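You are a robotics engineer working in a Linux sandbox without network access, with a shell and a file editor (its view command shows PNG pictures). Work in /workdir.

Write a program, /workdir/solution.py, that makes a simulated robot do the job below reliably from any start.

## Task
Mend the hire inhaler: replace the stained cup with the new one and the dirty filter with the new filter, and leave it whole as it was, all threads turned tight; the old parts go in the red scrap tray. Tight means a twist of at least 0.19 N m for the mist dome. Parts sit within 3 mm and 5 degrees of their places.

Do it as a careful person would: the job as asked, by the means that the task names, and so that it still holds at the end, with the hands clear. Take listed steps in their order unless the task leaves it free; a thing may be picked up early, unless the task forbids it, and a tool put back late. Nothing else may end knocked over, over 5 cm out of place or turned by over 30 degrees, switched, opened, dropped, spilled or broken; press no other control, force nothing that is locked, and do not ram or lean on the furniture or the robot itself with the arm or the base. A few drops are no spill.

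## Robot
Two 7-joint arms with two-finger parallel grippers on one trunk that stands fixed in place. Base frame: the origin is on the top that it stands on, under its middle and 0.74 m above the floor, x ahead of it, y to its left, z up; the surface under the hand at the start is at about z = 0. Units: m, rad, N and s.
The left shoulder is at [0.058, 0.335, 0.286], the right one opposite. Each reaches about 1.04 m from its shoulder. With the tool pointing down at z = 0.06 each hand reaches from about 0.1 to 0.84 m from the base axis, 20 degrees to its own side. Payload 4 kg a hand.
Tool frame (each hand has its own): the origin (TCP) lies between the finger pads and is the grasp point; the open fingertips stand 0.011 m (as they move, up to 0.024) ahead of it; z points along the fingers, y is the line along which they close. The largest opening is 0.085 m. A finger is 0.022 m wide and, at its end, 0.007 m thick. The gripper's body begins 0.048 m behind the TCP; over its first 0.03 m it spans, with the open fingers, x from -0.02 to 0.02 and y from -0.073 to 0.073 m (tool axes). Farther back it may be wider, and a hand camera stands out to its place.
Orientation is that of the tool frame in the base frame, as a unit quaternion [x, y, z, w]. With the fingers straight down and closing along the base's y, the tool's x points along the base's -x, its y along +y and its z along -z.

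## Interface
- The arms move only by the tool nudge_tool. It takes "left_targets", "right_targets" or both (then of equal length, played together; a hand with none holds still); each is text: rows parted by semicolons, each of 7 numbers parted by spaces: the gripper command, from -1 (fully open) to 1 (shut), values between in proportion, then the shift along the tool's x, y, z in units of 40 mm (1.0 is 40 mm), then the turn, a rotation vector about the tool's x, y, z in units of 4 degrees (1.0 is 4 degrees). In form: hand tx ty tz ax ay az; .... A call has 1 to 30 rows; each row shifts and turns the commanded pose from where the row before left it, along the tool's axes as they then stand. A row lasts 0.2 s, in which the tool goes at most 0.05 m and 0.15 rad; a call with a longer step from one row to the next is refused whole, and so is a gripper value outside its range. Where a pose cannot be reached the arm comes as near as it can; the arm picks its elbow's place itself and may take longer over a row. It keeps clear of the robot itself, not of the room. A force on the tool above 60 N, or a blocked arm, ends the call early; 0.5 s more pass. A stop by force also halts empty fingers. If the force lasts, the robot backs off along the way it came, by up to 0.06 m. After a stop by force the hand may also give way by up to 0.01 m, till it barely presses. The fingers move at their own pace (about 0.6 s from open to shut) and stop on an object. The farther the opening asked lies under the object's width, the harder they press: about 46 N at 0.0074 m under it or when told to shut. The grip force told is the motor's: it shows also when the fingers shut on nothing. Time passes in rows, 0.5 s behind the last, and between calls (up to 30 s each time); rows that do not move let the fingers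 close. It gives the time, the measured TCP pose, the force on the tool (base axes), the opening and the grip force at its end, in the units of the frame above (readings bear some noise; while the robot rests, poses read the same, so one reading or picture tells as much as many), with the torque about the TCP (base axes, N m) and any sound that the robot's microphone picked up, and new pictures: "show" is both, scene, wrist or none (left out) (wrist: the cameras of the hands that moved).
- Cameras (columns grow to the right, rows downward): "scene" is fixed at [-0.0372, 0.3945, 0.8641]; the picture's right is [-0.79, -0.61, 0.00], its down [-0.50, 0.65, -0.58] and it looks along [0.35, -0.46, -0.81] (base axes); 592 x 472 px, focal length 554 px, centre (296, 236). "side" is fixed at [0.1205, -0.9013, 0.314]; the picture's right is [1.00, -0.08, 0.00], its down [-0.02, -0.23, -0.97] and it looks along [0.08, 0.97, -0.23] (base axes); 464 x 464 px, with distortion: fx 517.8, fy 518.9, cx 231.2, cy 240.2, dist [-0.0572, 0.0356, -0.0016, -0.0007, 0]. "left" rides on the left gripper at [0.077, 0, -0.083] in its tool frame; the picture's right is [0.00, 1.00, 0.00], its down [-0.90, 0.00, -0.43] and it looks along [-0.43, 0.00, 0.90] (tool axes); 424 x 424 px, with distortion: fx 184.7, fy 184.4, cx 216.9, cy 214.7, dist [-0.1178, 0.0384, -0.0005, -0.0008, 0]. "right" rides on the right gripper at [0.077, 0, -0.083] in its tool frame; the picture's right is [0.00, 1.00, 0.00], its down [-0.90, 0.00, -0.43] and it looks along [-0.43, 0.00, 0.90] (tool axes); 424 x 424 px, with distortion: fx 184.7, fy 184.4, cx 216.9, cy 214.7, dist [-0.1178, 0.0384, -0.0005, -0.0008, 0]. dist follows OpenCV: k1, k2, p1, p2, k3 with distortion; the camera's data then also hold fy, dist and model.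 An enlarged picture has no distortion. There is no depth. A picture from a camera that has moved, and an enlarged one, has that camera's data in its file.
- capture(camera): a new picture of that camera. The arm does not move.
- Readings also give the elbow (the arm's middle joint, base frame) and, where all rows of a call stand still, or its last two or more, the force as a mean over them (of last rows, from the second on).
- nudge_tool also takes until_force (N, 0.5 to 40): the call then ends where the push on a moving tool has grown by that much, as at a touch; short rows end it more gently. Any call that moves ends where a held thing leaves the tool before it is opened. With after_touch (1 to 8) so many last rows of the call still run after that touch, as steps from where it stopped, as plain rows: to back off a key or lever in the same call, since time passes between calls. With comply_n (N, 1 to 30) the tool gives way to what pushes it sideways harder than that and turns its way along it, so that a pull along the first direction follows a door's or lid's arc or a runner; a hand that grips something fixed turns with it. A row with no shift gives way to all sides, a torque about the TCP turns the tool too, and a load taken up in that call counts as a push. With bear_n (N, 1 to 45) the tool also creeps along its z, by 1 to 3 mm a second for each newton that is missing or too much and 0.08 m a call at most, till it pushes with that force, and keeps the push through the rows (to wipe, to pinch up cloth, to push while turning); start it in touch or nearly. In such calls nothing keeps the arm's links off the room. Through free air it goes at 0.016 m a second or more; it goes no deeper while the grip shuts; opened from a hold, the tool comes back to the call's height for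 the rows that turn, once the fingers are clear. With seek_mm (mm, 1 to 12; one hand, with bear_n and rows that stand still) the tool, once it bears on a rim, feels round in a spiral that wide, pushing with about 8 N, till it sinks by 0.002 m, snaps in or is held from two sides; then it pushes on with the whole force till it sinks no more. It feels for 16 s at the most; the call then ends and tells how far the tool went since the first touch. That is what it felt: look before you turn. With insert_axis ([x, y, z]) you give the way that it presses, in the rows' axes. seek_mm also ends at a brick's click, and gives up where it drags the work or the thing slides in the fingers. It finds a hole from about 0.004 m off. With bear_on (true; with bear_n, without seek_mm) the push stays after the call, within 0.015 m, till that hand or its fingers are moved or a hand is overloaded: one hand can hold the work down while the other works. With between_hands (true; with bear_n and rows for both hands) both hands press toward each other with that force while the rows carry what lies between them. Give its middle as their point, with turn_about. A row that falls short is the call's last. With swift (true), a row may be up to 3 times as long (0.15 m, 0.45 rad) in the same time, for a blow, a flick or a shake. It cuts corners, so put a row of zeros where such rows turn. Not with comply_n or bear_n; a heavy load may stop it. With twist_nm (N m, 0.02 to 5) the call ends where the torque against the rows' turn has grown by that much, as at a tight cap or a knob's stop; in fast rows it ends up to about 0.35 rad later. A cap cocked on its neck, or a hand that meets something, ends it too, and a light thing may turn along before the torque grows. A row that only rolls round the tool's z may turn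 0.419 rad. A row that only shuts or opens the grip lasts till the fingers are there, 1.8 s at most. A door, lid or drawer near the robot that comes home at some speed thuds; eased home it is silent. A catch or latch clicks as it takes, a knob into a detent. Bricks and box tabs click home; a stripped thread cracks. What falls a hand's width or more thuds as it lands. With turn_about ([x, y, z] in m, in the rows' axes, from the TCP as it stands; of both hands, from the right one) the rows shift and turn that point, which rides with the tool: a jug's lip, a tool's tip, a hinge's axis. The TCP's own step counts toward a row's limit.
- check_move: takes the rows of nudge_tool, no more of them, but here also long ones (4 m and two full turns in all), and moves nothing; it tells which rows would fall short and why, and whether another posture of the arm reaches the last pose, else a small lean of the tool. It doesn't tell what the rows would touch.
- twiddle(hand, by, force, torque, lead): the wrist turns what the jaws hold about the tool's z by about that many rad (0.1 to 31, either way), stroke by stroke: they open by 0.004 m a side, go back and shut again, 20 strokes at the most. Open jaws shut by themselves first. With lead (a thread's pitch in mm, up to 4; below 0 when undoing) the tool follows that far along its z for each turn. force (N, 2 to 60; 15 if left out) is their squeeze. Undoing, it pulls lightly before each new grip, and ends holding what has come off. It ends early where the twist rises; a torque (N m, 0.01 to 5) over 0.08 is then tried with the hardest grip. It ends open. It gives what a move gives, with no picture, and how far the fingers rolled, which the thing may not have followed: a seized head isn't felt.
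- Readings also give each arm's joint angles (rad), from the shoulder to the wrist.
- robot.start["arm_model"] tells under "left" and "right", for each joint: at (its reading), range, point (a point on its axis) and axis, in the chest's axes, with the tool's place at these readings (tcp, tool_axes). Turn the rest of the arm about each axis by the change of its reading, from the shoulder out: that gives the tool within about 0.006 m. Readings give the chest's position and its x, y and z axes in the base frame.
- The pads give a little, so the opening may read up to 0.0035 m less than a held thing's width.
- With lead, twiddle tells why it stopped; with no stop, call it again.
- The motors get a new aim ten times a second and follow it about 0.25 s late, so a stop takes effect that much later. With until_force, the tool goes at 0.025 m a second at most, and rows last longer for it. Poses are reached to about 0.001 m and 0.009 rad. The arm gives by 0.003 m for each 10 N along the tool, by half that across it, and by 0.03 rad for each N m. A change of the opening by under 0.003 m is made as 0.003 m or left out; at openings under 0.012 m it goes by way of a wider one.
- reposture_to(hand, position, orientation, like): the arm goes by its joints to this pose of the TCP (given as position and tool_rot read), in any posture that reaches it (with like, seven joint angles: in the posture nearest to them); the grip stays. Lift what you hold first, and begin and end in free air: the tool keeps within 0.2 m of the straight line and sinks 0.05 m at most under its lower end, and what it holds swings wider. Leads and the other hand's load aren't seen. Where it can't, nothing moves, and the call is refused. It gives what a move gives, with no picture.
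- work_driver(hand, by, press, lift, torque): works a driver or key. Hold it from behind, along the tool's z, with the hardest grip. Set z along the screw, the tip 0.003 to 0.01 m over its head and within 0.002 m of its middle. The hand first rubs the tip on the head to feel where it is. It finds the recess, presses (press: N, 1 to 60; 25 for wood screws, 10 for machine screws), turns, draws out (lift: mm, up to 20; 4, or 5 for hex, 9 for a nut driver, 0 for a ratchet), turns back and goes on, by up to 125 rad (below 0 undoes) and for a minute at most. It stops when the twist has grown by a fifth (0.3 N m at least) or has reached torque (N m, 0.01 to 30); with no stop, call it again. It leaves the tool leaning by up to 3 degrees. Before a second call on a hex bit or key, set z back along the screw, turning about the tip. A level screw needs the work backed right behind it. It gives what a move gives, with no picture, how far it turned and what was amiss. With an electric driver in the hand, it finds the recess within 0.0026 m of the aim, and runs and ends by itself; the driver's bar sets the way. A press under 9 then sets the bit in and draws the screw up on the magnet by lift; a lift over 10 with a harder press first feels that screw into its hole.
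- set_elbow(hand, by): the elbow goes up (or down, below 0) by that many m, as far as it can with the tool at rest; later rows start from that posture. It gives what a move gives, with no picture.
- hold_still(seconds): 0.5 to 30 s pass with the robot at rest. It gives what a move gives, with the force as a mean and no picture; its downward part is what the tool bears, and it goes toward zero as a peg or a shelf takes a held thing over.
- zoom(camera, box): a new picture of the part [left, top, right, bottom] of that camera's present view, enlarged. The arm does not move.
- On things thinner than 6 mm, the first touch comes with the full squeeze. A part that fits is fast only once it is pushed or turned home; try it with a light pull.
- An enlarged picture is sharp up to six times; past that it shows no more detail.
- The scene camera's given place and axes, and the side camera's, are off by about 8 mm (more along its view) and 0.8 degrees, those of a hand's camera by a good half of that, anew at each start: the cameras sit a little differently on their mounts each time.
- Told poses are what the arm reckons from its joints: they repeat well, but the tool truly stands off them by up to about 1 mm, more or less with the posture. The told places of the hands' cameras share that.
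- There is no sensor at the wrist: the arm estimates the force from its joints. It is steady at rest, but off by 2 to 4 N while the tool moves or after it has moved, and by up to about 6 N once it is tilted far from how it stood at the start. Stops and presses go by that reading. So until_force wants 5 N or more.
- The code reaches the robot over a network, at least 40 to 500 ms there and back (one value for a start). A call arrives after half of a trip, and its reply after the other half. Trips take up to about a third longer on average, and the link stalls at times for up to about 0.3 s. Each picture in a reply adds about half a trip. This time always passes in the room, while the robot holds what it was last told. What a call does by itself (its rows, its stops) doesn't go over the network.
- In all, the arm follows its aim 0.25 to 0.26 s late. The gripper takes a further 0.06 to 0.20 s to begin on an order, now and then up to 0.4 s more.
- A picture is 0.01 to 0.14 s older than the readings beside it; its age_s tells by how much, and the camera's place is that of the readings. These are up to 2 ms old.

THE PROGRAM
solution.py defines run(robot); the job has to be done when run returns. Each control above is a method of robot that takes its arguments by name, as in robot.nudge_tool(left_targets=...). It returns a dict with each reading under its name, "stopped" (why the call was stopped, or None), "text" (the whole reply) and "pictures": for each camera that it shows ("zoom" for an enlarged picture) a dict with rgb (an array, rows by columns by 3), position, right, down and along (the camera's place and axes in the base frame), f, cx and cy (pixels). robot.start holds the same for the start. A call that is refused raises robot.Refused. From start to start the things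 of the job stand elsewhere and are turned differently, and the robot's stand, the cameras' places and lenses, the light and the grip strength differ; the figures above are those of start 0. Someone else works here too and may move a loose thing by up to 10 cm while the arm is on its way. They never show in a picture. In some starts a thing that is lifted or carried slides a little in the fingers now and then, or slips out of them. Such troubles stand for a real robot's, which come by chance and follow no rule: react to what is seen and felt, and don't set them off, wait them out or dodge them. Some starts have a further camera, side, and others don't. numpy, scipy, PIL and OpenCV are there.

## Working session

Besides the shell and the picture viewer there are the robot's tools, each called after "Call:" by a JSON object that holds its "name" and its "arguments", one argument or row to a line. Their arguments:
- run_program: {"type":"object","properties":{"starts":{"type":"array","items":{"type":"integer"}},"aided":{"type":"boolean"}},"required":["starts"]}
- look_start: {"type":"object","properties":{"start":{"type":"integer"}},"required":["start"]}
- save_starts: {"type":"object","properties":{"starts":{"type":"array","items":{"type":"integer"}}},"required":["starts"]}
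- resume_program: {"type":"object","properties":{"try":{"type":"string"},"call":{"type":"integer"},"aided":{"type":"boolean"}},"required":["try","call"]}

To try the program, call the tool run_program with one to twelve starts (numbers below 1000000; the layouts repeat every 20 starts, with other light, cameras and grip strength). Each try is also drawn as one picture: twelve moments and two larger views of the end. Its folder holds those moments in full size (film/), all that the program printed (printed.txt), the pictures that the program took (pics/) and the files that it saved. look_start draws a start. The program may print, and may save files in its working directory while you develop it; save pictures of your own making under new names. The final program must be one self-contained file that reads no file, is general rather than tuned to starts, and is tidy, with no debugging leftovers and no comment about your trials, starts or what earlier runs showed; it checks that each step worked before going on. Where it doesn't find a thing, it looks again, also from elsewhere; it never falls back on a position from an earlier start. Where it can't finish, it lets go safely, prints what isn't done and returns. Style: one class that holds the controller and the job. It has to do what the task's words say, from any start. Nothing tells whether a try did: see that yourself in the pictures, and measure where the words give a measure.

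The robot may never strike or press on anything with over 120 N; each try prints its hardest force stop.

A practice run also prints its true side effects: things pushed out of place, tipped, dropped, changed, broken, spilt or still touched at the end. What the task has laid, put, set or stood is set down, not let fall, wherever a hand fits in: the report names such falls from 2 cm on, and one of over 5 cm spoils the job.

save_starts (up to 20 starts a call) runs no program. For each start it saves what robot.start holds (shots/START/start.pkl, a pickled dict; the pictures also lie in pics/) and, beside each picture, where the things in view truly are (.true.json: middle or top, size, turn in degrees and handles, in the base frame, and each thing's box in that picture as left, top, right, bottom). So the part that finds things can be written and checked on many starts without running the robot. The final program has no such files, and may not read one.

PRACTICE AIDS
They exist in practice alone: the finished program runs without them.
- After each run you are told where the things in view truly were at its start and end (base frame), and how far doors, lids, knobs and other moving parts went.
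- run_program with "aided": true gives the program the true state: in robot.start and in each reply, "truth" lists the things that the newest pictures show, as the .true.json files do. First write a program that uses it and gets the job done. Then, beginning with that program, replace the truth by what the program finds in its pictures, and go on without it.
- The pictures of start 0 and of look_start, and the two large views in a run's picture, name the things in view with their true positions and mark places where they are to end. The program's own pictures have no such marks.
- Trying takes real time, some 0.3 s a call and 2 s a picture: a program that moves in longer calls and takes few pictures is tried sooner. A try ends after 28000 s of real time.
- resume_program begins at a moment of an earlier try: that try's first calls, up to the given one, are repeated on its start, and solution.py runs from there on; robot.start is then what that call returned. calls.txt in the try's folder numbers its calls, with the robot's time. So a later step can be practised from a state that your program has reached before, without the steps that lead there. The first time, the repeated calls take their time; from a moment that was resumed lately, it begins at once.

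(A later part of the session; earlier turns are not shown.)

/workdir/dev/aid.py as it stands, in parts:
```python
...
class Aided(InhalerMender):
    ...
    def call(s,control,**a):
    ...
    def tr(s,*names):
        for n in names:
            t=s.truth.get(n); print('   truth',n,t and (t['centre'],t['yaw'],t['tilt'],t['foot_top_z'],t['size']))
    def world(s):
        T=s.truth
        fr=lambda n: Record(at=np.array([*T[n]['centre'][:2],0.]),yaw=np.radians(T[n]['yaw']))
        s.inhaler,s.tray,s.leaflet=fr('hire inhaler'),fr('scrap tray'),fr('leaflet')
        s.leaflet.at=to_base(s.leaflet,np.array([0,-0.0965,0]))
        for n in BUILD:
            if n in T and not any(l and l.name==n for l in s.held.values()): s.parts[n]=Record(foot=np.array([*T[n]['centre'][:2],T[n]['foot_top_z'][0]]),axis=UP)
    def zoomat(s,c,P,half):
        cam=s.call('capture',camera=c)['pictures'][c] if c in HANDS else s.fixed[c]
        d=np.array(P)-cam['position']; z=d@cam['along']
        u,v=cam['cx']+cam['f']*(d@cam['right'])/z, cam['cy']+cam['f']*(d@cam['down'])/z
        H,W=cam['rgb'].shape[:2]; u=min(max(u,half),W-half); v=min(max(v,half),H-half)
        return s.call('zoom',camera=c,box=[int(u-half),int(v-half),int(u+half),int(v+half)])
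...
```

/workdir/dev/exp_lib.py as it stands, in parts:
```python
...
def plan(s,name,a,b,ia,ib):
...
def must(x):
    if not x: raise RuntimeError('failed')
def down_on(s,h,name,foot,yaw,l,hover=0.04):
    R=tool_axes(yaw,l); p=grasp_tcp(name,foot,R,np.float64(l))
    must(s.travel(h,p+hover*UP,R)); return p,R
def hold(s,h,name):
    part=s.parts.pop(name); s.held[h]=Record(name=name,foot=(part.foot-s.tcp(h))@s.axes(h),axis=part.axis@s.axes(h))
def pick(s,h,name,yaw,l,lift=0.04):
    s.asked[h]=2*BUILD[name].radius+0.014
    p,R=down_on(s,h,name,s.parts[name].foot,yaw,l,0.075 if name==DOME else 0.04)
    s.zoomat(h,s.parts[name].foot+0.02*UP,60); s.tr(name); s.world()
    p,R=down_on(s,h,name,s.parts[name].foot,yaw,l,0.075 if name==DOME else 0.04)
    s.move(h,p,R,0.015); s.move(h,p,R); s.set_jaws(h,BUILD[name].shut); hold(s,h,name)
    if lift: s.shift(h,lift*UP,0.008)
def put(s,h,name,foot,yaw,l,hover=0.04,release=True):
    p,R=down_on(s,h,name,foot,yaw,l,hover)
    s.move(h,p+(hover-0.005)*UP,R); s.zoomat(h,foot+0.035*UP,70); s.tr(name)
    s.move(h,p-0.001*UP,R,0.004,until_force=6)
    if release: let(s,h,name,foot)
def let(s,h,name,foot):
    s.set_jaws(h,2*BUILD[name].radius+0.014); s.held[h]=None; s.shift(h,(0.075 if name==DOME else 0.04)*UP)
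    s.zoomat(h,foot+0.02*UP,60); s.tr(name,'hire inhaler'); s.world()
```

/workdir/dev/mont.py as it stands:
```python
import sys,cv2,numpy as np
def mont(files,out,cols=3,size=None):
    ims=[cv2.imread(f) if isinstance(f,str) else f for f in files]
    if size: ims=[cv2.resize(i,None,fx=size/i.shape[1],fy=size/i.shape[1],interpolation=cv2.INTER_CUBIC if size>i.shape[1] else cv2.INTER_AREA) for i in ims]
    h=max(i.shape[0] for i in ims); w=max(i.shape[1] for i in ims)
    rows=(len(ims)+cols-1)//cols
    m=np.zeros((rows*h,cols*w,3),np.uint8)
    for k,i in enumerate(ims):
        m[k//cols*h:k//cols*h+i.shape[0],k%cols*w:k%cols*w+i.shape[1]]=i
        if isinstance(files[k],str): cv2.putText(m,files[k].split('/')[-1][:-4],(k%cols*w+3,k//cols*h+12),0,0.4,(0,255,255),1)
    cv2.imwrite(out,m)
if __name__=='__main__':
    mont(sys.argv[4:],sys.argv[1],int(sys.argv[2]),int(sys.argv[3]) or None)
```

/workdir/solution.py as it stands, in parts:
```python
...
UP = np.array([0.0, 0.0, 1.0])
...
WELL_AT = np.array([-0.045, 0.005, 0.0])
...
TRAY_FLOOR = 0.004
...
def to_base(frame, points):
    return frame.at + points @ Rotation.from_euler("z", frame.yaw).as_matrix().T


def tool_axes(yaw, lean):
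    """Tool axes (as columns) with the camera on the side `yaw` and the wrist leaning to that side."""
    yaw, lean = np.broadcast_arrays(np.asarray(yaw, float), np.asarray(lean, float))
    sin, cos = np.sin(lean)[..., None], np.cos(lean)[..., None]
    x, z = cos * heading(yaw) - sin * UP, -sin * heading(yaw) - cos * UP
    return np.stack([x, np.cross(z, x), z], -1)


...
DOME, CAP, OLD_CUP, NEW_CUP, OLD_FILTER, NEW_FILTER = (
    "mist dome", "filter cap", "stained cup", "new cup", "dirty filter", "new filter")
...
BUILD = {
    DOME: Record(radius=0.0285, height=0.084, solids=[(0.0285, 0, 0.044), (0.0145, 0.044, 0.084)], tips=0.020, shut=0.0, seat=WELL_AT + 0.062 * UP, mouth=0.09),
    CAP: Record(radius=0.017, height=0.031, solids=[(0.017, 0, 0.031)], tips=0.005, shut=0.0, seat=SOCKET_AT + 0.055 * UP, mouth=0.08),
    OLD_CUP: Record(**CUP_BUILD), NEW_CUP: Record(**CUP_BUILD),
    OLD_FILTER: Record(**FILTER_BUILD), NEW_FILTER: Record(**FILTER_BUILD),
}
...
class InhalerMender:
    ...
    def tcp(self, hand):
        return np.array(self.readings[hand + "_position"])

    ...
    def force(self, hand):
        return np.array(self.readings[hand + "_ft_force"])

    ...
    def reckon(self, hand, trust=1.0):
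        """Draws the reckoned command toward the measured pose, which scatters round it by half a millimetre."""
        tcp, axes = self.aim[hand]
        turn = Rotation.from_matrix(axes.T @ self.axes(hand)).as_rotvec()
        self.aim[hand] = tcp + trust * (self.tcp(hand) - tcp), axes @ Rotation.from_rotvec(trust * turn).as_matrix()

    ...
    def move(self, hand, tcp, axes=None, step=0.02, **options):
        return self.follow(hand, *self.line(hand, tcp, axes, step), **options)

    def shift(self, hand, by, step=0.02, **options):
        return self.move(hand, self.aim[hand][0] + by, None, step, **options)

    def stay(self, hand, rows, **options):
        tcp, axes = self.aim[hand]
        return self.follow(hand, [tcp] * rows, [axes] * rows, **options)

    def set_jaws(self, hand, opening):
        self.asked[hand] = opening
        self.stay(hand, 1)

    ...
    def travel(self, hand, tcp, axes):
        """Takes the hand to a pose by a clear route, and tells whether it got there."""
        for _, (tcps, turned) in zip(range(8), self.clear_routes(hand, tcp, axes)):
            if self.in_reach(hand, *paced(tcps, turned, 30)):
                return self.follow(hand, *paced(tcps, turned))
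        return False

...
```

Call:
{"name": "resume_program", "arguments": {
  "try": "013_start7",
  "call": 123,
  "aided": true
}}

```text
start 7: the program ran to its end; ended at 272 s after 45 calls; force stops 0; side effects: none; picture: runs/014_start7/film.png
truly, at the start (base frame, m): new cup middle [0.322, 0.211, 0.019], turned 177.0 degrees; new filter middle [0.219, 0.026, 0.014], turned -50.0 degrees; mist dome middle [0.314, 0.074, 0.09], turned -75.0 degrees; mouthpiece middle [0.314, 0.074, 0.126], turned -75.0 degrees; filter cap middle [0.341, -0.028, 0.071], turned -75.0 degrees; stained cup middle [0.314, 0.074, 0.071], turned -75.0 degrees; red scrap tray top [0.37, -0.248, 0.004], turned -98.0 degrees; scrap tray middle [0.37, -0.248, 0.014], turned -98.0 degrees; wash bottle middle [0.697, -0.338, 0.105], turned -100.0 degrees; leaflet middle [0.55, 0.07, 0.133], turned -71.0 degrees; sea salt spray box middle [0.49, 0.503, 0.075], turned -79.0 degrees; sea salt spray box middle [0.463, 0.584, 0.075], turned -72.0 degrees; hire inhaler middle [0.32, 0.029, 0.037], turned -75.0 degrees
truly, at the end (base frame, m): new cup middle [0.322, 0.211, 0.019], turned 177.0 degrees; new filter middle [0.219, 0.026, 0.014], turned -50.0 degrees; mist dome middle [0.14, 0.09, 0.028], turned -56.0 degrees; mouthpiece middle [0.14, 0.09, 0.064], turned -56.0 degrees; filter cap middle [0.16, -0.05, 0.016], turned 70.0 degrees; stained cup middle [0.373, -0.223, 0.023], turned -85.0 degrees; dirty filter middle [0.341, -0.027, 0.066], turned -74.0 degrees; red scrap tray top [0.37, -0.248, 0.004], turned -98.0 degrees; hire inhaler middle [0.321, 0.029, 0.037], turned -75.0 degrees; leaflet middle [0.55, 0.07, 0.133], turned -71.0 degrees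; scrap tray middle [0.37, -0.248, 0.014], turned -98.0 degrees; sea salt spray box middle [0.49, 0.503, 0.075], turned -79.0 degrees; sea salt spray box middle [0.463, 0.584, 0.075], turned -72.0 degrees
r ([0.341, -0.027, 0.066], -74.0, 0, [0.052, 0.08], [0.017, 0.017, 0.028])
 nudg t=254.6 r p=[ 0.3409 -0.0278  0.0903] y=49.9 l=0.0 F=[-0.1, 0.6, 0.9] T=[-0.04, -0.08, 0.14] o=0.0124 gf=39.8 q=[0.6, 0.6, -0.4, 1.9, 0.3, 0.7, -0.3]  
   truth dirty filter ([0.341, -0.027, 0.066], -74.0, 0, [0.052, 0.08], [0.017, 0.017, 0.028])
 nudg t=256.7 r p=[ 0.3409 -0.0278  0.0903] y=49.9 l=0.0 F=[0.0, 0.4, 0.9] T=[-0.01, -0.07, 0.14] o=0.0124 gf=39.9 q=[0.6, 0.6, -0.4, 1.9, 0.3, 0.7, -0.3]  
   truth dirty filter ([0.341, -0.027, 0.066], -74.0, 0, [0.052, 0.08], [0.017, 0.017, 0.028])
 nudg t=258.8 r p=[ 0.3405 -0.0276  0.0924] y=49.9 l=0.0 F=[-0.1, 0.4, -0.1] T=[-0.07, -0.05, 0.23] o=0.0124 gf=39.8 q=[0.5, 0.6, -0.4, 1.9, 0.3, 0.7, -0.3]  
   truth dirty filter ([0.341, -0.027, 0.068], -74.0, 0, [0.054, 0.082], [0.017, 0.017, 0.028])
 nudg t=260.3 r p=[ 0.3407 -0.0274  0.0947] y=49.9 l=0.0 F=[0.3, -0.2, -1.0] T=[0.07, 0.06, 0.18] o=0.0124 gf=39.6 q=[0.5, 0.6, -0.4, 1.9, 0.3, 0.7, -0.3]  
   truth dirty filter ([0.341, -0.027, 0.07], -74.0, 0, [0.056, 0.084], [0.017, 0.017, 0.028])
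 nudg t=261.9 r p=[ 0.3404 -0.0275  0.0964] y=49.9 l=0.0 F=[0.7, -0.5, -0.1] T=[0.17, 0.04, 0.17] o=0.0124 gf=39.9 q=[0.5, 0.6, -0.4, 1.9, 0.3, 0.7, -0.3]  
   truth dirty filter ([0.341, -0.027, 0.072], -74.0, 0, [0.058, 0.086], [0.017, 0.017, 0.028])
 nudg t=263.4 r p=[ 0.3406 -0.0275  0.0985] y=49.9 l=0.0 F=[0.8, -1.1, -1.0] T=[0.15, 0.06, 0.09] o=0.0124 gf=39.2 q=[0.5, 0.6, -0.4, 1.9, 0.3, 0.7, -0.3]  
   truth dirty filter ([0.341, -0.027, 0.074], -74.0, 0, [0.06, 0.088], [0.017, 0.017, 0.028])
 nudg t=265.1 r p=[ 0.3408 -0.0276  0.1004] y=49.9 l=0.0 F=[0.5, -0.2, -0.4] T=[0.01, 0.07, 0.11] o=0.0124 gf=39.7 q=[0.5, 0.6, -0.4, 1.9, 0.3, 0.7, -0.2]  
   truth dirty filter ([0.341, -0.027, 0.076], -74.0, 0, [0.062, 0.09], [0.017, 0.017, 0.028])
 nudg t=266.7 r p=[ 0.3407 -0.0276  0.1023] y=49.9 l=0.0 F=[1.3, 0.6, 0.3] T=[-0.11, 0.22, 0.07] o=0.0124 gf=39.1 q=[0.5, 0.6, -0.4, 1.9, 0.3, 0.7, -0.2]  
   truth dirty filter ([0.341, -0.027, 0.078], -74.0, 0, [0.064, 0.092], [0.017, 0.017, 0.028])
 nudg t=269.2 r p=[ 0.3407 -0.0269  0.0905] y=49.9 l=0.0 F=[0.7, 0.9, 2.2] T=[0.07, 0.07, 0.14] o=0.0124 gf=40.1 q=[0.6, 0.6, -0.4, 1.9, 0.3, 0.7, -0.3]  
 nudg t=270.5 r p=[ 0.3407 -0.027   0.0905] y=49.9 l=0.0 F=[0.5, 0.9, 2.0] T=[0.06, 0.05, 0.14] o=0.0297 gf=0.2 q=[0.6, 0.6, -0.4, 1.9, 0.3, 0.7, -0.3]  
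   truth dirty filter ([0.341, -0.027, 0.066], -74.0, 0, [0.052, 0.08], [0.017, 0.017, 0.028])
```

```bash
cd /workdir && sed -e 's/q=\[[^]]*\]//' runs/014_start7/printed.txt | cut -c1-200 | head -32; python3 dev/mont.py /tmp/m.png 6 250 runs/014_start7/pics/*zoom.png
```

```text
 nudg t=238.1 r p=[ 0.3409 -0.027   0.0904] y=49.9 l=0.0 F=[-0.6, 1.1, 1.6] T=[-0.07, 0.12, 0.06] o=0.0152 gf=3.8   
 nudg t=239.1 r p=[ 0.341  -0.0269  0.0926] y=49.9 l=0.0 F=[-0.2, 0.7, 0.2] T=[0.05, 0.16, 0.1] o=0.0152 gf=4.3   
   truth dirty filter ([0.341, -0.027, 0.068], -75.0, 0, [0.054, 0.082], [0.017, 0.017, 0.028])
 nudg t=240.6 r p=[ 0.3409 -0.0271  0.0944] y=49.9 l=0.0 F=[0.3, 1.3, -0.3] T=[-0.04, 0.17, 0.09] o=0.0152 gf=4.3   
   truth dirty filter ([0.341, -0.027, 0.07], -75.0, 0, [0.056, 0.084], [0.017, 0.017, 0.028])
 nudg t=242.2 r p=[ 0.3409 -0.027   0.0963] y=49.9 l=0.0 F=[0.4, 0.4, -0.5] T=[0.12, 0.16, 0.12] o=0.0152 gf=4.3   
   truth dirty filter ([0.341, -0.027, 0.072], -75.0, 0, [0.058, 0.086], [0.017, 0.017, 0.028])
 nudg t=243.8 r p=[ 0.3409 -0.0271  0.0982] y=49.9 l=0.0 F=[0.1, -0.2, -0.7] T=[0.17, 0.11, 0.09] o=0.0152 gf=4.8   
   truth dirty filter ([0.341, -0.027, 0.074], -75.0, 0, [0.06, 0.088], [0.017, 0.017, 0.028])
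 nudg t=245.6 r p=[ 0.3409 -0.0271  0.0981] y=49.9 l=0.0 F=[0.3, -0.3, -0.4] T=[0.17, 0.14, 0.09] o=0.0299 gf=0.1   
 nudg t=246.6 r p=[ 0.3409 -0.0279  0.0898] y=49.9 l=0.2 F=[-0.5, 0.3, 1.3] T=[-0.02, -0.08, 0.11] o=0.0299 gf=0.1   
 nudg t=247.9 r p=[ 0.3408 -0.0278  0.0903] y=49.9 l=0.0 F=[-0.2, 0.4, 0.8] T=[-0.03, -0.08, 0.13] o=0.0145 gf=12.8   
   truth dirty filter ([0.341, -0.027, 0.066], -74.0, 0, [0.052, 0.08], [0.017, 0.017, 0.028])
 nudg t=249.9 r p=[ 0.3409 -0.0278  0.0903] y=49.9 l=0.0 F=[-0.3, 0.4, 1.1] T=[-0.03, -0.09, 0.13] o=0.0136 gf=12.4   
   truth dirty filter ([0.341, -0.027, 0.066], -74.0, 0, [0.052, 0.08], [0.017, 0.017, 0.028])
 nudg t=252.3 r p=[ 0.3409 -0.0278  0.0903] y=49.9 l=0.0 F=[-0.2, 0.3, 1.1] T=[-0.02, -0.08, 0.13] o=0.0131 gf=20.1   
   truth dirty filter ([0.341, -0.027, 0.066], -74.0, 0, [0.052, 0.08], [0.017, 0.017, 0.028])
 nudg t=254.6 r p=[ 0.3409 -0.0278  0.0903] y=49.9 l=0.0 F=[-0.1, 0.6, 0.9] T=[-0.04, -0.08, 0.14] o=0.0124 gf=39.8   
   truth dirty filter ([0.341, -0.027, 0.066], -74.0, 0, [0.052, 0.08], [0.017, 0.017, 0.028])
 nudg t=256.7 r p=[ 0.3409 -0.0278  0.0903] y=49.9 l=0.0 F=[0.0, 0.4, 0.9] T=[-0.01, -0.07, 0.14] o=0.0124 gf=39.9   
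   truth dirty filter ([0.341, -0.027, 0.066], -74.0, 0, [0.052, 0.08], [0.017, 0.017, 0.028])
 nudg t=258.8 r p=[ 0.3405 -0.0276  0.0924] y=49.9 l=0.0 F=[-0.1, 0.4, -0.1] T=[-0.07, -0.05, 0.23] o=0.0124 gf=39.8   
   truth dirty filter ([0.341, -0.027, 0.068], -74.0, 0, [0.054, 0.082], [0.017, 0.017, 0.028])
 nudg t=260.3 r p=[ 0.3407 -0.0274  0.0947] y=49.9 l=0.0 F=[0.3, -0.2, -1.0] T=[0.07, 0.06, 0.18] o=0.0124 gf=39.6   
   truth dirty filter ([0.341, -0.027, 0.07], -74.0, 0, [0.056, 0.084], [0.017, 0.017, 0.028])
 nudg t=261.9 r p=[ 0.3404 -0.0275  0.0964] y=49.9 l=0.0 F=[0.7, -0.5, -0.1] T=[0.17, 0.04, 0.17] o=0.0124 gf=39.9   
   truth dirty filter ([0.341, -0.027, 0.072], -74.0, 0, [0.058, 0.086], [0.017, 0.017, 0.028])
 nudg t=263.4 r p=[ 0.3406 -0.0275  0.0985] y=49.9 l=0.0 F=[0.8, -1.1, -1.0] T=[0.15, 0.06, 0.09] o=0.0124 gf=39.2   
   truth dirty filter ([0.341, -0.027, 0.074], -74.0, 0, [0.06, 0.088], [0.017, 0.017, 0.028])
 nudg t=265.1 r p=[ 0.3408 -0.0276  0.1004] y=49.9 l=0.0 F=[0.5, -0.2, -0.4] T=[0.01, 0.07, 0.11] o=0.0124 gf=39.7   
   truth dirty filter ([0.341, -0.027, 0.076], -74.0, 0, [0.062, 0.09], [0.017, 0.017, 0.028])
 nudg t=266.7 r p=[ 0.3407 -0.0276  0.1023] y=49.9 l=0.0 F=[1.3, 0.6, 0.3] T=[-0.11, 0.22, 0.07] o=0.0124 gf=39.1   
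```

View /tmp/m.png

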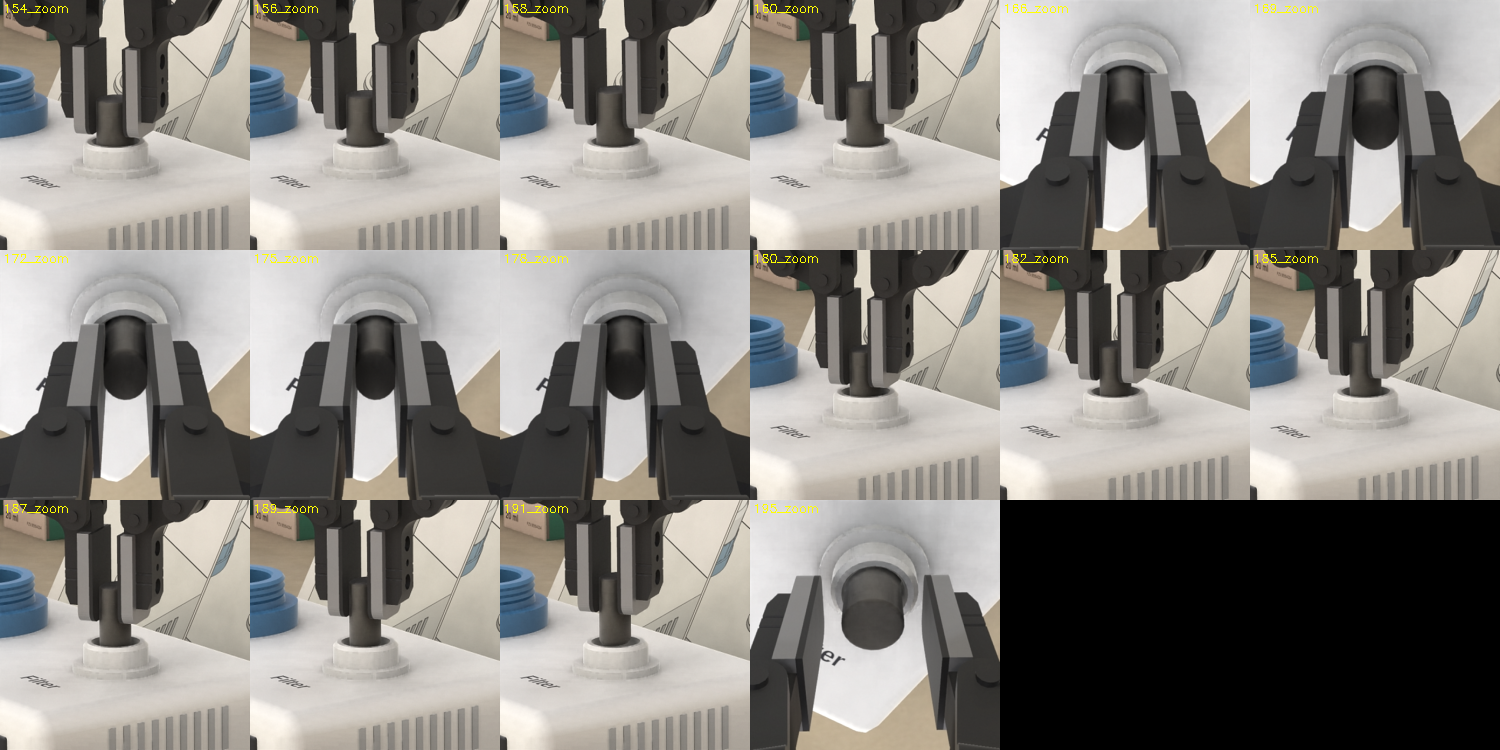

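```bash
cd /workdir && cat > dev/exp2.py <<'E'
def run(robot):
    s=Aided(robot)
    s.fixed={c:s.call('capture',camera=c)['pictures'][c] for c in ('scene','side')}
    s.asked['left']=0.05; s.asked['right']=0.031
    s.call('capture',camera='right')
    s.world(); h='right'
    F=s.parts[OLD_FILTER].foot
    T=to_base(s.tray,np.array([0.03,0,TRAY_FLOOR]))
    ya,yb,l=np.radians([50,80,0])
    s.set_jaws(h,0.009); hold(s,h,OLD_FILTER)
    if not s.shift(h,0.035*UP,0.005):
        s.zoomat(h,F+0.02*UP,50); s.tr(OLD_FILTER); s.held[h]=None; s.world()
        pick(s,h,OLD_FILTER,ya,l)
    put(s,h,OLD_FILTER,T,yb,l)
    s.zoomat('side',F+0.01*UP,20)
    R=tool_axes(np.float64(ya),np.radians(-25.6)); cam=F+0.15*UP
    must(s.travel(h,cam-R@np.array([0.077,0,-0.083]),R)); s.zoomat(h,F+0.01*UP,36)
    s.call('capture',camera='scene'); s.world()
    h,l,ya,yb=plan(s,NEW_FILTER,s.parts[NEW_FILTER].foot,F,(),('seat',))
    BUILD[NEW_FILTER].shut=0.009
    pick(s,h,NEW_FILTER,ya,l)
    p,R=down_on(s,h,NEW_FILTER,F,yb,l,0.03)
    s.zoomat(h,F+0.02*UP,50); s.zoomat('side',F+0.02*UP,25); s.tr(NEW_FILTER,'hire inhaler')
    s.move(h,p+0.016*UP,R);s.zoomat(h,F+0.02*UP,50); s.tr(NEW_FILTER)
    s.move(h,p-0.001*UP,R,0.003,until_force=6); let(s,h,NEW_FILTER,F)
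    C=F+0.003*UP
    h,l,ya,yb=plan(s,CAP,s.parts[CAP].foot,C,(),('seat',NEW_FILTER))
    pick(s,h,CAP,ya,l)
    p,R=down_on(s,h,CAP,C,yb,l,0.04)
    s.zoomat(h,F+0.03*UP,60); s.tr(CAP)
    s.move(h,p+0.03*UP,R); s.zoomat(h,F+0.03*UP,60); s.tr(CAP)
    print(F,p)
E
cat src/*.py dev/aid.py dev/exp_lib.py dev/exp2.py > solution.py
```

```text
(no output)
```

Call:
{"name": "resume_program", "arguments": {
  "try": "013_start7",
  "call": 123,
  "aided": true
}}

```text
start 7: the program ran to its end; ended at 316 s after 66 calls; force stops 0; side effects: hi hood is still touched; picture: runs/015_start7/film.png
truly, at the start (base frame, m): new cup middle [0.322, 0.211, 0.019], turned 177.0 degrees; new filter middle [0.219, 0.026, 0.014], turned -50.0 degrees; mist dome middle [0.314, 0.074, 0.09], turned -75.0 degrees; mouthpiece middle [0.314, 0.074, 0.126], turned -75.0 degrees; filter cap middle [0.341, -0.028, 0.071], turned -75.0 degrees; stained cup middle [0.314, 0.074, 0.071], turned -75.0 degrees; red scrap tray top [0.37, -0.248, 0.004], turned -98.0 degrees; scrap tray middle [0.37, -0.248, 0.014], turned -98.0 degrees; wash bottle middle [0.697, -0.338, 0.105], turned -100.0 degrees; leaflet middle [0.55, 0.07, 0.133], turned -71.0 degrees; sea salt spray box middle [0.49, 0.503, 0.075], turned -79.0 degrees; sea salt spray box middle [0.463, 0.584, 0.075], turned -72.0 degrees; hire inhaler middle [0.32, 0.029, 0.037], turned -75.0 degrees
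truly, at the end (base frame, m): new cup middle [0.322, 0.211, 0.019], turned 177.0 degrees; new filter middle [0.341, -0.027, 0.066], turned -20.0 degrees; mist dome middle [0.14, 0.09, 0.028], turned -56.0 degrees; mouthpiece middle [0.14, 0.09, 0.064], turned -56.0 degrees; filter cap middle [0.34, -0.027, 0.101], turned 100.0 degrees; stained cup middle [0.373, -0.223, 0.023], turned -85.0 degrees; dirty filter middle [0.366, -0.278, 0.018], turned -45.0 degrees; red scrap tray top [0.37, -0.248, 0.004], turned -98.0 degrees; hire inhaler middle [0.321, 0.029, 0.037], turned -75.0 degrees; leaflet middle [0.55, 0.07, 0.133], turned -71.0 degrees; scrap tray middle [0.37, -0.248, 0.014], turned -98.0 degrees; wash bottle middle [0.697, -0.338, 0.105], turned -100.0 degrees
0.0268  0.0895] y=50.1 l=0.0 F=[0.0, 1.3, 2.1] T=[-0.14, 0.11, 0.13] o=0.0315 gf=0.0 q=[0.9, 0.5, 0.2, 1.9, -0.1, 0.7, 0.2]  
 nudg t=284.2 r p=[ 0.3407 -0.0271  0.1294] y=50.1 l=-0.1 F=[0.0, 0.5, -0.3] T=[-0.04, -0.04, 0.15] o=0.0315 gf=0.0 q=[1.0, 0.5, 0.2, 1.9, -0.1, 0.8, 0.2]  
   truth new filter ([0.341, -0.027, 0.066], -20.0, 0, [0.052, 0.08], [0.017, 0.017, 0.028])
   truth hire inhaler ([0.321, 0.029, 0.037], -75.0, 0, [0.0, 0.074], [0.21, 0.13, 0.074])
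PLAN filter cap (np.float64(1.8034821718116723), 'left', np.float64(0.0), np.float64(-1.3962634015954636), np.float64(-0.8726646259971648))
 nudg t=292.2 r p=[ 0.4204 -0.5037  0.3404] y=-25.9 l=0.1 F=[-0.2, 1.8, 1.0] T=[-0.23, 0.07, 0.32] o=0.0315 gf=0.1 q=[0.1, 0.2, 0.8, 1.5, -0.2, 1.4, 0.2]  
 nudg t=299.5 l p=[ 0.1598 -0.0493  0.1832] y=-80.1 l=0.2 F=[0.0, 0.4, 0.2] T=[-0.08, 0.06, -0.04] o=0.0476 gf=0.0 q=[0.8, 0.4, -0.7, 1.9, 0.3, 1.0, -0.2]  
 nudg t=301.4 l p=[ 0.1595 -0.0487  0.0665] y=-80.1 l=0.0 F=[0.6, -0.5, 0.7] T=[0.19, 0.0, 0.27] o=0.0476 gf=0.0 q=[0.9, 0.6, -0.5, 2.0, 0.5, 0.6, -0.4]  
   truth filter cap ([0.16, -0.05, 0.016], 70.0, 0, [0.0, 0.031], [0.034, 0.034, 0.031])
 nudg t=303.8 l p=[ 0.1606 -0.0505  0.0686] y=-80.1 l=-0.2 F=[0.7, 1.0, 0.1] T=[-0.12, 0.15, -0.09] o=0.0476 gf=0.0 q=[0.9, 0.6, -0.5, 2.0, 0.5, 0.6, -0.4]  
 nudg t=305.3 l p=[ 0.1598 -0.0497  0.0278] y=-80.1 l=0.0 F=[-0.2, 0.7, 0.2] T=[-0.11, -0.07, 0.16] o=0.0476 gf=0.1 q=[1.0, 0.7, -0.4, 2.0, 0.6, 0.5, -0.5]  
 nudg t=306.3 l p=[ 0.16   -0.0498  0.0284] y=-80.1 l=-0.2 F=[-0.3, 0.6, 0.3] T=[-0.08, -0.09, 0.1] o=0.0476 gf=0.0 q=[1.0, 0.7, -0.4, 2.0, 0.6, 0.5, -0.5]  
 nudg t=307.6 l p=[ 0.16   -0.0498  0.0284] y=-80.1 l=-0.2 F=[-0.3, 0.6, 0.6] T=[-0.07, -0.09, 0.1] o=0.034 gf=39.6 q=[1.0, 0.7, -0.4, 2.0, 0.6, 0.5, -0.5]  
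 nudg t=309.5 l p=[ 0.1602 -0.0498  0.0693] y=-80.1 l=-0.2 F=[0.3, 0.3, -1.5] T=[0.01, 0.4, -0.12] o=0.034 gf=39.5 q=[0.9, 0.6, -0.5, 2.0, 0.5, 0.6, -0.4]  
 nudg t=313.1 l p=[ 0.3416 -0.0271  0.1229] y=-50.1 l=0.2 F=[-0.1, 0.4, 0.5] T=[0.0, 0.12, 0.05] o=0.034 gf=39.8 q=[0.6, 0.6, -0.5, 1.7, 0.3, 0.9, -0.3]  
   truth filter cap ([0.341, -0.027, 0.11], 100.0, 0, [0.095, 0.126], [0.034, 0.034, 0.031])
 nudg t=315.2 l p=[ 0.3404 -0.0267  0.1135] y=-50.1 l=0.2 F=[1.5, 1.2, -0.6] T=[-0.17, 0.32, 0.15] o=0.034 gf=40.1 q=[0.6, 0.6, -0.5, 1.7, 0.3, 0.9, -0.3]  
   truth filter cap ([0.34, -0.027, 0.101], 100.0, 0, [0.085, 0.116], [0.034, 0.034, 0.031])
[ 0.341 -0.027  0.052] [ 0.341  -0.027   0.0833]
```

```bash
cd /workdir && sed -e 's/q=\[[^]]*\]//' -e 's/T=\[[^]]*\]//' runs/015_start7/printed.txt | cut -c1-200 | head -34; python3 dev/mont.py /tmp/m.png 4 380 runs/015_start7/pics/*zoom.png
```

```text
 nudg t=238.7 r p=[ 0.3408 -0.027   0.0905] y=49.9 l=0.0 F=[-0.6, 2.2, 1.0]  o=0.0131 gf=17.3   
 nudg t=241.0 r p=[ 0.3411 -0.0276  0.1256] y=49.9 l=0.0 F=[-0.1, 0.7, -1.6]  o=0.0131 gf=17.5   
 nudg t=244.9 r p=[ 0.3655 -0.2776  0.0821] y=80.3 l=0.2 F=[0.1, 0.8, 1.0]  o=0.0131 gf=17.7   
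 nudg t=246.0 r p=[ 0.3662 -0.2778  0.0779] y=79.8 l=0.1 F=[0.2, 0.9, 1.2]  o=0.0131 gf=18.1   
   truth dirty filter ([0.366, -0.278, 0.053], -45.0, 0, [0.039, 0.068], [0.017, 0.017, 0.028])
 nudg t=249.9 r p=[ 0.3662 -0.2774  0.0424] y=79.8 l=0.1 F=[-0.1, 0.5, 5.4]  o=0.0131 gf=17.5  {'until_force': 6} 
 nudg t=251.2 r p=[ 0.366  -0.2778  0.0411] y=79.8 l=0.1 F=[-0.3, 0.0, 2.1]  o=0.0313 gf=0.0   
 nudg t=252.4 r p=[ 0.3665 -0.2779  0.0817] y=79.8 l=-0.0 F=[0.8, 0.0, -0.2]  o=0.0313 gf=0.0   
   truth dirty filter ([0.366, -0.278, 0.018], -45.0, 0, [0.004, 0.032], [0.017, 0.017, 0.028])
   truth hire inhaler ([0.321, 0.029, 0.037], -75.0, 0, [0.0, 0.074], [0.21, 0.13, 0.074])
 nudg t=257.5 r p=[ 0.3196 -0.0528  0.0948] y=49.7 l=-26.0 F=[1.8, -0.8, 0.3]  o=0.0313 gf=0.0   
PLAN new filter (np.float64(0.7122216309796925), 'right', np.float64(0.0), np.float64(0.3490658503988659), np.float64(0.8726646259971648))
 nudg t=260.8 l p=[0.4202 0.5039 0.3403] y=26.1 l=-0.3 F=[0.8, 1.0, -0.2]  o=0.0504 gf=0.2   
 nudg t=264.2 r p=[0.219  0.0262 0.0787] y=20.0 l=0.3 F=[-0.1, -0.2, 1.4]  o=0.0313 gf=0.1   
   truth new filter ([0.219, 0.026, 0.014], -50.0, 0, [0.0, 0.028], [0.017, 0.017, 0.028])
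 nudg t=266.7 r p=[0.2185 0.0256 0.0787] y=20.0 l=0.4 F=[0.4, -0.2, 1.5]  o=0.0313 gf=0.1   
 nudg t=268.3 r p=[0.2185 0.0253 0.0376] y=20.1 l=-0.0 F=[-0.5, 0.7, 1.4]  o=0.0313 gf=0.1   
 nudg t=269.4 r p=[0.2186 0.0256 0.038 ] y=20.1 l=-0.2 F=[-0.3, 0.6, 1.6]  o=0.0313 gf=0.0   
 nudg t=270.8 r p=[0.2187 0.0259 0.038 ] y=20.1 l=-0.2 F=[-0.5, 0.1, 0.5]  o=0.0136 gf=15.9   
 nudg t=272.7 r p=[0.2191 0.0258 0.0784] y=20.1 l=-0.2 F=[0.6, 1.0, -1.5]  o=0.0136 gf=16.9   
 nudg t=275.6 r p=[ 0.3413 -0.0266  0.1202] y=50.1 l=0.1 F=[-0.4, 0.6, 1.1]  o=0.0136 gf=16.1   
   truth new filter ([0.341, -0.027, 0.096], -20.0, 0, [0.082, 0.11], [0.017, 0.017, 0.028])
   truth hire inhaler ([0.321, 0.029, 0.037], -75.0, 0, [0.0, 0.074], [0.21, 0.13, 0.074])
 nudg t=278.3 r p=[ 0.3411 -0.0267  0.1061] y=50.1 l=0.0 F=[0.7, 1.0, 1.6]  o=0.0136 gf=15.7   
   truth new filter ([0.34, -0.028, 0.082], -20.0, 0, [0.068, 0.096], [0.017, 0.017, 0.028])
 nudg t=281.4 r p=[ 0.3409 -0.0268  0.0903] y=50.1 l=0.0 F=[1.2, 1.3, 3.1]  o=0.0136 gf=16.8  {'until_force': 6} 
 nudg t=283.0 r p=[ 0.3409 -0.0268  0.0895] y=50.1 l=0.0 F=[0.0, 1.3, 2.1]  o=0.0315 gf=0.0   
 nudg t=284.2 r p=[ 0.3407 -0.0271  0.1294] y=50.1 l=-0.1 F=[0.0, 0.5, -0.3]  o=0.0315 gf=0.0   
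   truth new filter ([0.341, -0.027, 0.066], -20.0, 0, [0.052, 0.08], [0.017, 0.017, 0.028])
   truth hire inhaler ([0.321, 0.029, 0.037], -75.0, 0, [0.0, 0.074], [0.21, 0.13, 0.074])
PLAN filter cap (np.float64(1.8034821718116723), 'left', np.float64(0.0), np.float64(-1.3962634015954636), np.float64(-0.8726646259971648))
 nudg t=292.2 r p=[ 0.4204 -0.5037  0.3404] y=-25.9 l=0.1 F=[-0.2, 1.8, 1.0]  o=0.0315 gf=0.1   
 nudg t=299.5 l p=[ 0.1598 -0.0493  0.1832] y=-80.1 l=0.2 F=[0.0, 0.4, 0.2]  o=0.0476 gf=0.0   
 nudg t=301.4 l p=[ 0.1595 -0.0487  0.0665] y=-80.1 l=0.0 F=[0.6, -0.5, 0.7]  o=0.0476 gf=0.0   
```

View /tmp/m.png

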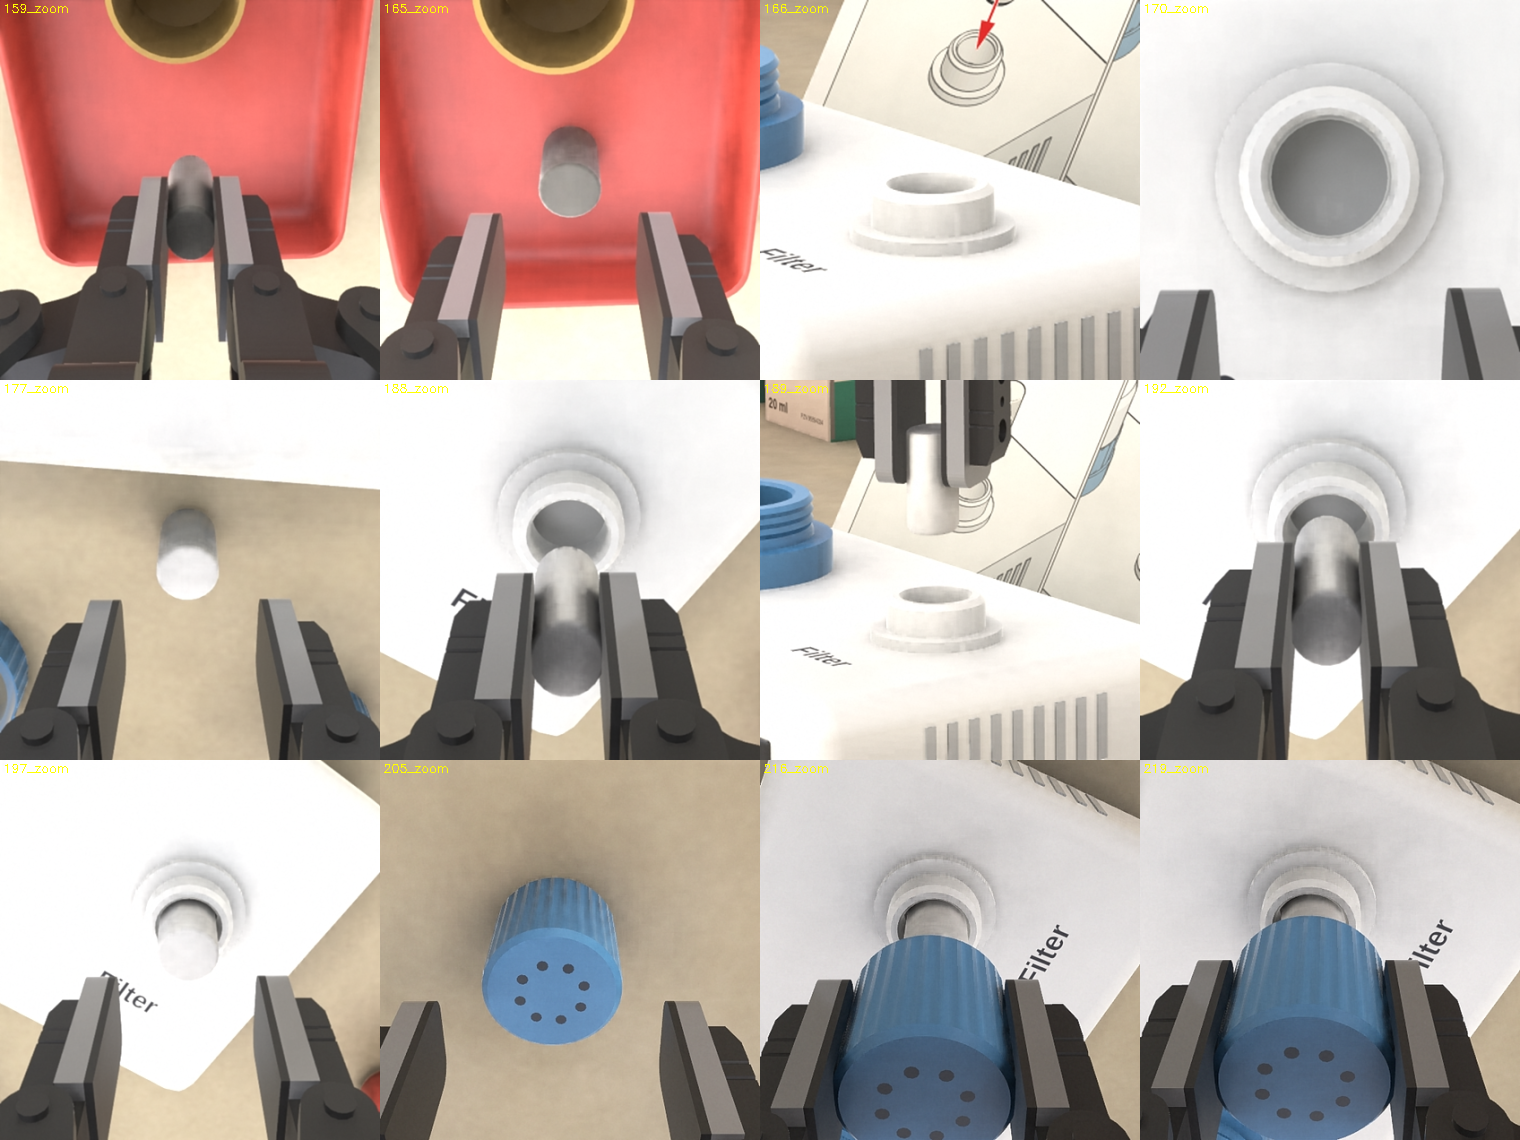

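```bash
cd /workdir && tail -3 runs/015_start7/calls.txt; cat > dev/exp2.py <<'E'
def run(robot):
    s=Aided(robot)
    s.fixed={c:s.call('capture',camera=c)['pictures'][c] for c in ('scene','side')}
    s.asked['left']=0.0; s.asked['right']=0.031
    s.call('capture',camera='left')
    s.world(); h='left'; hold(s,h,CAP)
    F=s.parts[NEW_FILTER].foot; R=tool_axes(np.radians(-50),0.); p=np.array([0.341,-0.027,0.0833])
    for off in (0.004,0.0025):
        print('OFF',off)
        q=p+off*R[:,0]
        s.move(h,q+0.03*UP,R); s.move(h,q+0.002*UP,R,0.003,until_force=6); s.zoomat(h,F+0.02*UP,60); s.tr(CAP,NEW_FILTER)
        s.stay(h,8,bear_n=8); s.reckon(h); s.zoomat(h,F+0.02*UP,60); s.tr(CAP,NEW_FILTER,'hire inhaler')
        s.move(h,q+0.03*UP,R,0.003,until_force=8)
    print('OFF',0.001)
    q=p+0.001*R[:,0]
    s.move(h,q+0.03*UP,R); s.move(h,q+0.002*UP,R,0.003,until_force=6); s.zoomat(h,F+0.02*UP,60); s.tr(CAP,NEW_FILTER)
    for k in range(20):
        s.shift(h,-0.0015*UP)
        if s.force(h)[2]>42: break
    s.zoomat(h,F+0.02*UP,60); s.tr(CAP,NEW_FILTER,'hire inhaler')
    s.move(h,s.tcp(h),R); let(s,h,CAP,F)
    W=to_base(s.inhaler,WELL_AT+0.052*UP)
    h,l,ya,yb=plan(s,NEW_CUP,s.parts[NEW_CUP].foot,W,(),('seat',))
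    pick(s,h,NEW_CUP,ya,l)
    p,R=down_on(s,h,NEW_CUP,W,yb,l,0.035); s.zoomat(h,W+0.03*UP,70); s.tr(NEW_CUP); print(W,p)
    for off in (0.004,0.003,0.002):
        print('OFF',off)
        q=p+off*R[:,0]
        s.move(h,q+0.028*UP,R); s.move(h,q+0.002*UP,R,0.003,until_force=6); s.zoomat(h,W+0.03*UP,70); s.tr(NEW_CUP,'hire inhaler')
        s.move(h,q+0.028*UP,R,0.005)
    s.move(h,p+0.028*UP,R); s.move(h,p-0.001*UP,R,0.003,until_force=6); let(s,h,NEW_CUP,W)
    W=W+0.01*UP
    h,l,ya,yb=plan(s,DOME,s.parts[DOME].foot,W,(),('seat',NEW_CUP))
    pick(s,h,DOME,ya,l)
    p,R=down_on(s,h,DOME,W,yb,l,0.04); s.zoomat(h,W+0.04*UP,80); s.tr(DOME); print(W,p)
    s.move(h,p+0.033*UP,R)
E
cat src/*.py dev/aid.py dev/exp_lib.py dev/exp2.py > solution.py
```

```text
187 315.2 s nudge_tool
188 315.6 s capture
189 316.1 s zoom
```

Call:
{"name": "resume_program", "arguments": {
  "try": "015_start7",
  "call": 187,
  "aided": true
}}

```text
start 7: the program ran to its end; ended at 445 s after 105 calls; force stops 0; side effects: hi dome is still touched; picture: runs/016_start7/film.png
truly, at the start (base frame, m): new cup middle [0.322, 0.211, 0.019], turned 177.0 degrees; new filter middle [0.219, 0.026, 0.014], turned -50.0 degrees; mist dome middle [0.314, 0.074, 0.09], turned -75.0 degrees; mouthpiece middle [0.314, 0.074, 0.126], turned -75.0 degrees; filter cap middle [0.341, -0.028, 0.071], turned -75.0 degrees; stained cup middle [0.314, 0.074, 0.071], turned -75.0 degrees; red scrap tray top [0.37, -0.248, 0.004], turned -98.0 degrees; scrap tray middle [0.37, -0.248, 0.014], turned -98.0 degrees; wash bottle middle [0.697, -0.338, 0.105], turned -100.0 degrees; leaflet middle [0.55, 0.07, 0.133], turned -71.0 degrees; sea salt spray box middle [0.49,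 0.503, 0.075], turned -79.0 degrees; sea salt spray box middle [0.463, 0.584, 0.075], turned -72.0 degrees; hire inhaler middle [0.32, 0.029, 0.037], turned -75.0 degrees
truly, at the end (base frame, m): new cup middle [0.314, 0.074, 0.071], turned 176.0 degrees; new filter middle [0.342, -0.027, 0.066], turned -23.0 degrees; mist dome middle [0.313, 0.074, 0.123], turned -76.0 degrees; mouthpiece middle [0.314, 0.074, 0.159], turned -76.0 degrees; filter cap middle [0.342, -0.027, 0.071], turned 100.0 degrees; stained cup middle [0.373, -0.223, 0.023], turned -85.0 degrees; dirty filter middle [0.366, -0.278, 0.018], turned -45.0 degrees; red scrap tray top [0.37, -0.248, 0.004], turned -98.0 degrees; hire inhaler middle [0.321, 0.029, 0.037], turned -75.0 degrees; leaflet middle [0.55, 0.07, 0.133], turned -71.0 degrees; sea salt spray box middle [0.49, 0.503, 0.075], turned -79.0 degrees; sea salt spray box middle [0.463, 0.584, 0.075], turned -72.0 degrees; scrap tray middle [0.37, -0.248, 0.014], turned -98.0 degrees
F=[0.9, 0.7, 2.2] T=[-0.02, 0.3, 0.27] o=0.0357 gf=18.3 q=[1.1, 0.6, 0.2, 1.7, -0.2, 0.8, 0.2] {'until_force': 6} ["stopped in row 10 (right hand): the force on the tool changed by as much as was asked; the commanded pose now lies on the row's line, as far along as the tool got"]
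 nudg t=422.3 r p=[0.3141 0.0747 0.0998] y=60.0 l=0.1 F=[1.0, 0.6, 1.7] T=[0.0, 0.29, 0.27] o=0.0497 gf=0.0 q=[1.1, 0.6, 0.2, 1.7, -0.2, 0.8, 0.2]  
 nudg t=423.6 r p=[0.3141 0.0741 0.1401] y=60.0 l=0.1 F=[1.0, 1.4, -0.9] T=[-0.22, 0.3, 0.23] o=0.0497 gf=0.0 q=[1.1, 0.6, 0.2, 1.7, -0.1, 0.9, 0.2]  
   truth new cup ([0.314, 0.074, 0.071], 176.0, 0, [0.052, 0.09], [0.036, 0.036, 0.038])
   truth hire inhaler ([0.321, 0.029, 0.037], -75.0, 0, [0.0, 0.074], [0.21, 0.13, 0.074])
PLAN mist dome (np.float64(0.002597290231710271), 'right', np.float64(0.0), np.float64(1.3962634015954636), np.float64(1.0471975511965976))
 nudg t=426.4 l p=[0.4201 0.5034 0.3397] y=25.7 l=-0.1 F=[1.0, 0.2, -1.2] T=[0.02, 0.15, -0.1] o=0.0476 gf=0.0 q=[-0.4, 0.2, 0.1, 1.5, -0.0, 1.4, 0.0]  
 nudg t=429.4 r p=[0.1403 0.0897 0.1144] y=79.8 l=-0.0 F=[0.8, 0.8, 1.8] T=[-0.13, 0.04, 0.08] o=0.0715 gf=0.2 q=[1.4, 0.5, 0.1, 1.9, -0.1, 0.8, 0.1]  
   truth mist dome ([0.14, 0.09, 0.028], -56.0, 0, [0.0, 0.056], [0.057, 0.057, 0.056])
 nudg t=431.8 r p=[0.1405 0.0897 0.1147] y=79.8 l=-0.1 F=[0.8, 0.7, 1.7] T=[-0.13, 0.05, 0.09] o=0.0715 gf=0.1 q=[1.4, 0.5, 0.1, 1.9, -0.1, 0.8, 0.1]  
 nudg t=433.8 r p=[0.1399 0.0902 0.0396] y=80.3 l=0.4 F=[0.1, 0.5, 1.5] T=[-0.02, -0.02, 0.29] o=0.0715 gf=0.2 q=[1.4, 0.7, 0.1, 1.9, -0.1, 0.6, 0.1]  
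 nudg t=434.9 r p=[0.1399 0.0904 0.0398] y=80.3 l=-0.2 F=[-0.2, 0.7, 1.7] T=[-0.05, 0.02, 0.27] o=0.0715 gf=0.1 q=[1.4, 0.7, 0.1, 1.9, -0.1, 0.6, 0.1]  
 nudg t=436.9 r p=[0.1398 0.0903 0.0401] y=80.3 l=-0.2 F=[0.1, 0.6, 1.7] T=[-0.02, 0.07, 0.27] o=0.0557 gf=40.1 q=[1.4, 0.7, 0.1, 1.9, -0.1, 0.6, 0.1]  
 nudg t=438.7 r p=[0.1399 0.0903 0.0801] y=80.3 l=-0.2 F=[-0.5, -0.4, 0.2] T=[0.14, -0.03, 0.1] o=0.0557 gf=40.1 q=[1.4, 0.6, 0.1, 1.9, -0.1, 0.7, 0.1]  
 nudg t=442.5 r p=[0.3148 0.0731 0.1412] y=59.7 l=0.2 F=[-0.4, -0.2, 1.5] T=[0.24, -0.08, 0.06] o=0.0557 gf=40.0 q=[1.1, 0.6, 0.2, 1.7, -0.1, 0.9, 0.2]  
   truth mist dome ([0.314, 0.073, 0.129], -76.0, 0, [0.101, 0.157], [0.057, 0.057, 0.056])
[0.3142 0.0738 0.062 ] [0.3142 0.0738 0.1017]
 nudg t=444.8 r p=[0.3139 0.0738 0.1347] y=60.3 l=0.1 F=[1.3, 0.3, 1.2] T=[0.19, 0.1, 0.15] o=0.0557 gf=39.1 q=[1.1, 0.6, 0.2, 1.7, -0.1, 0.9, 0.2]
```

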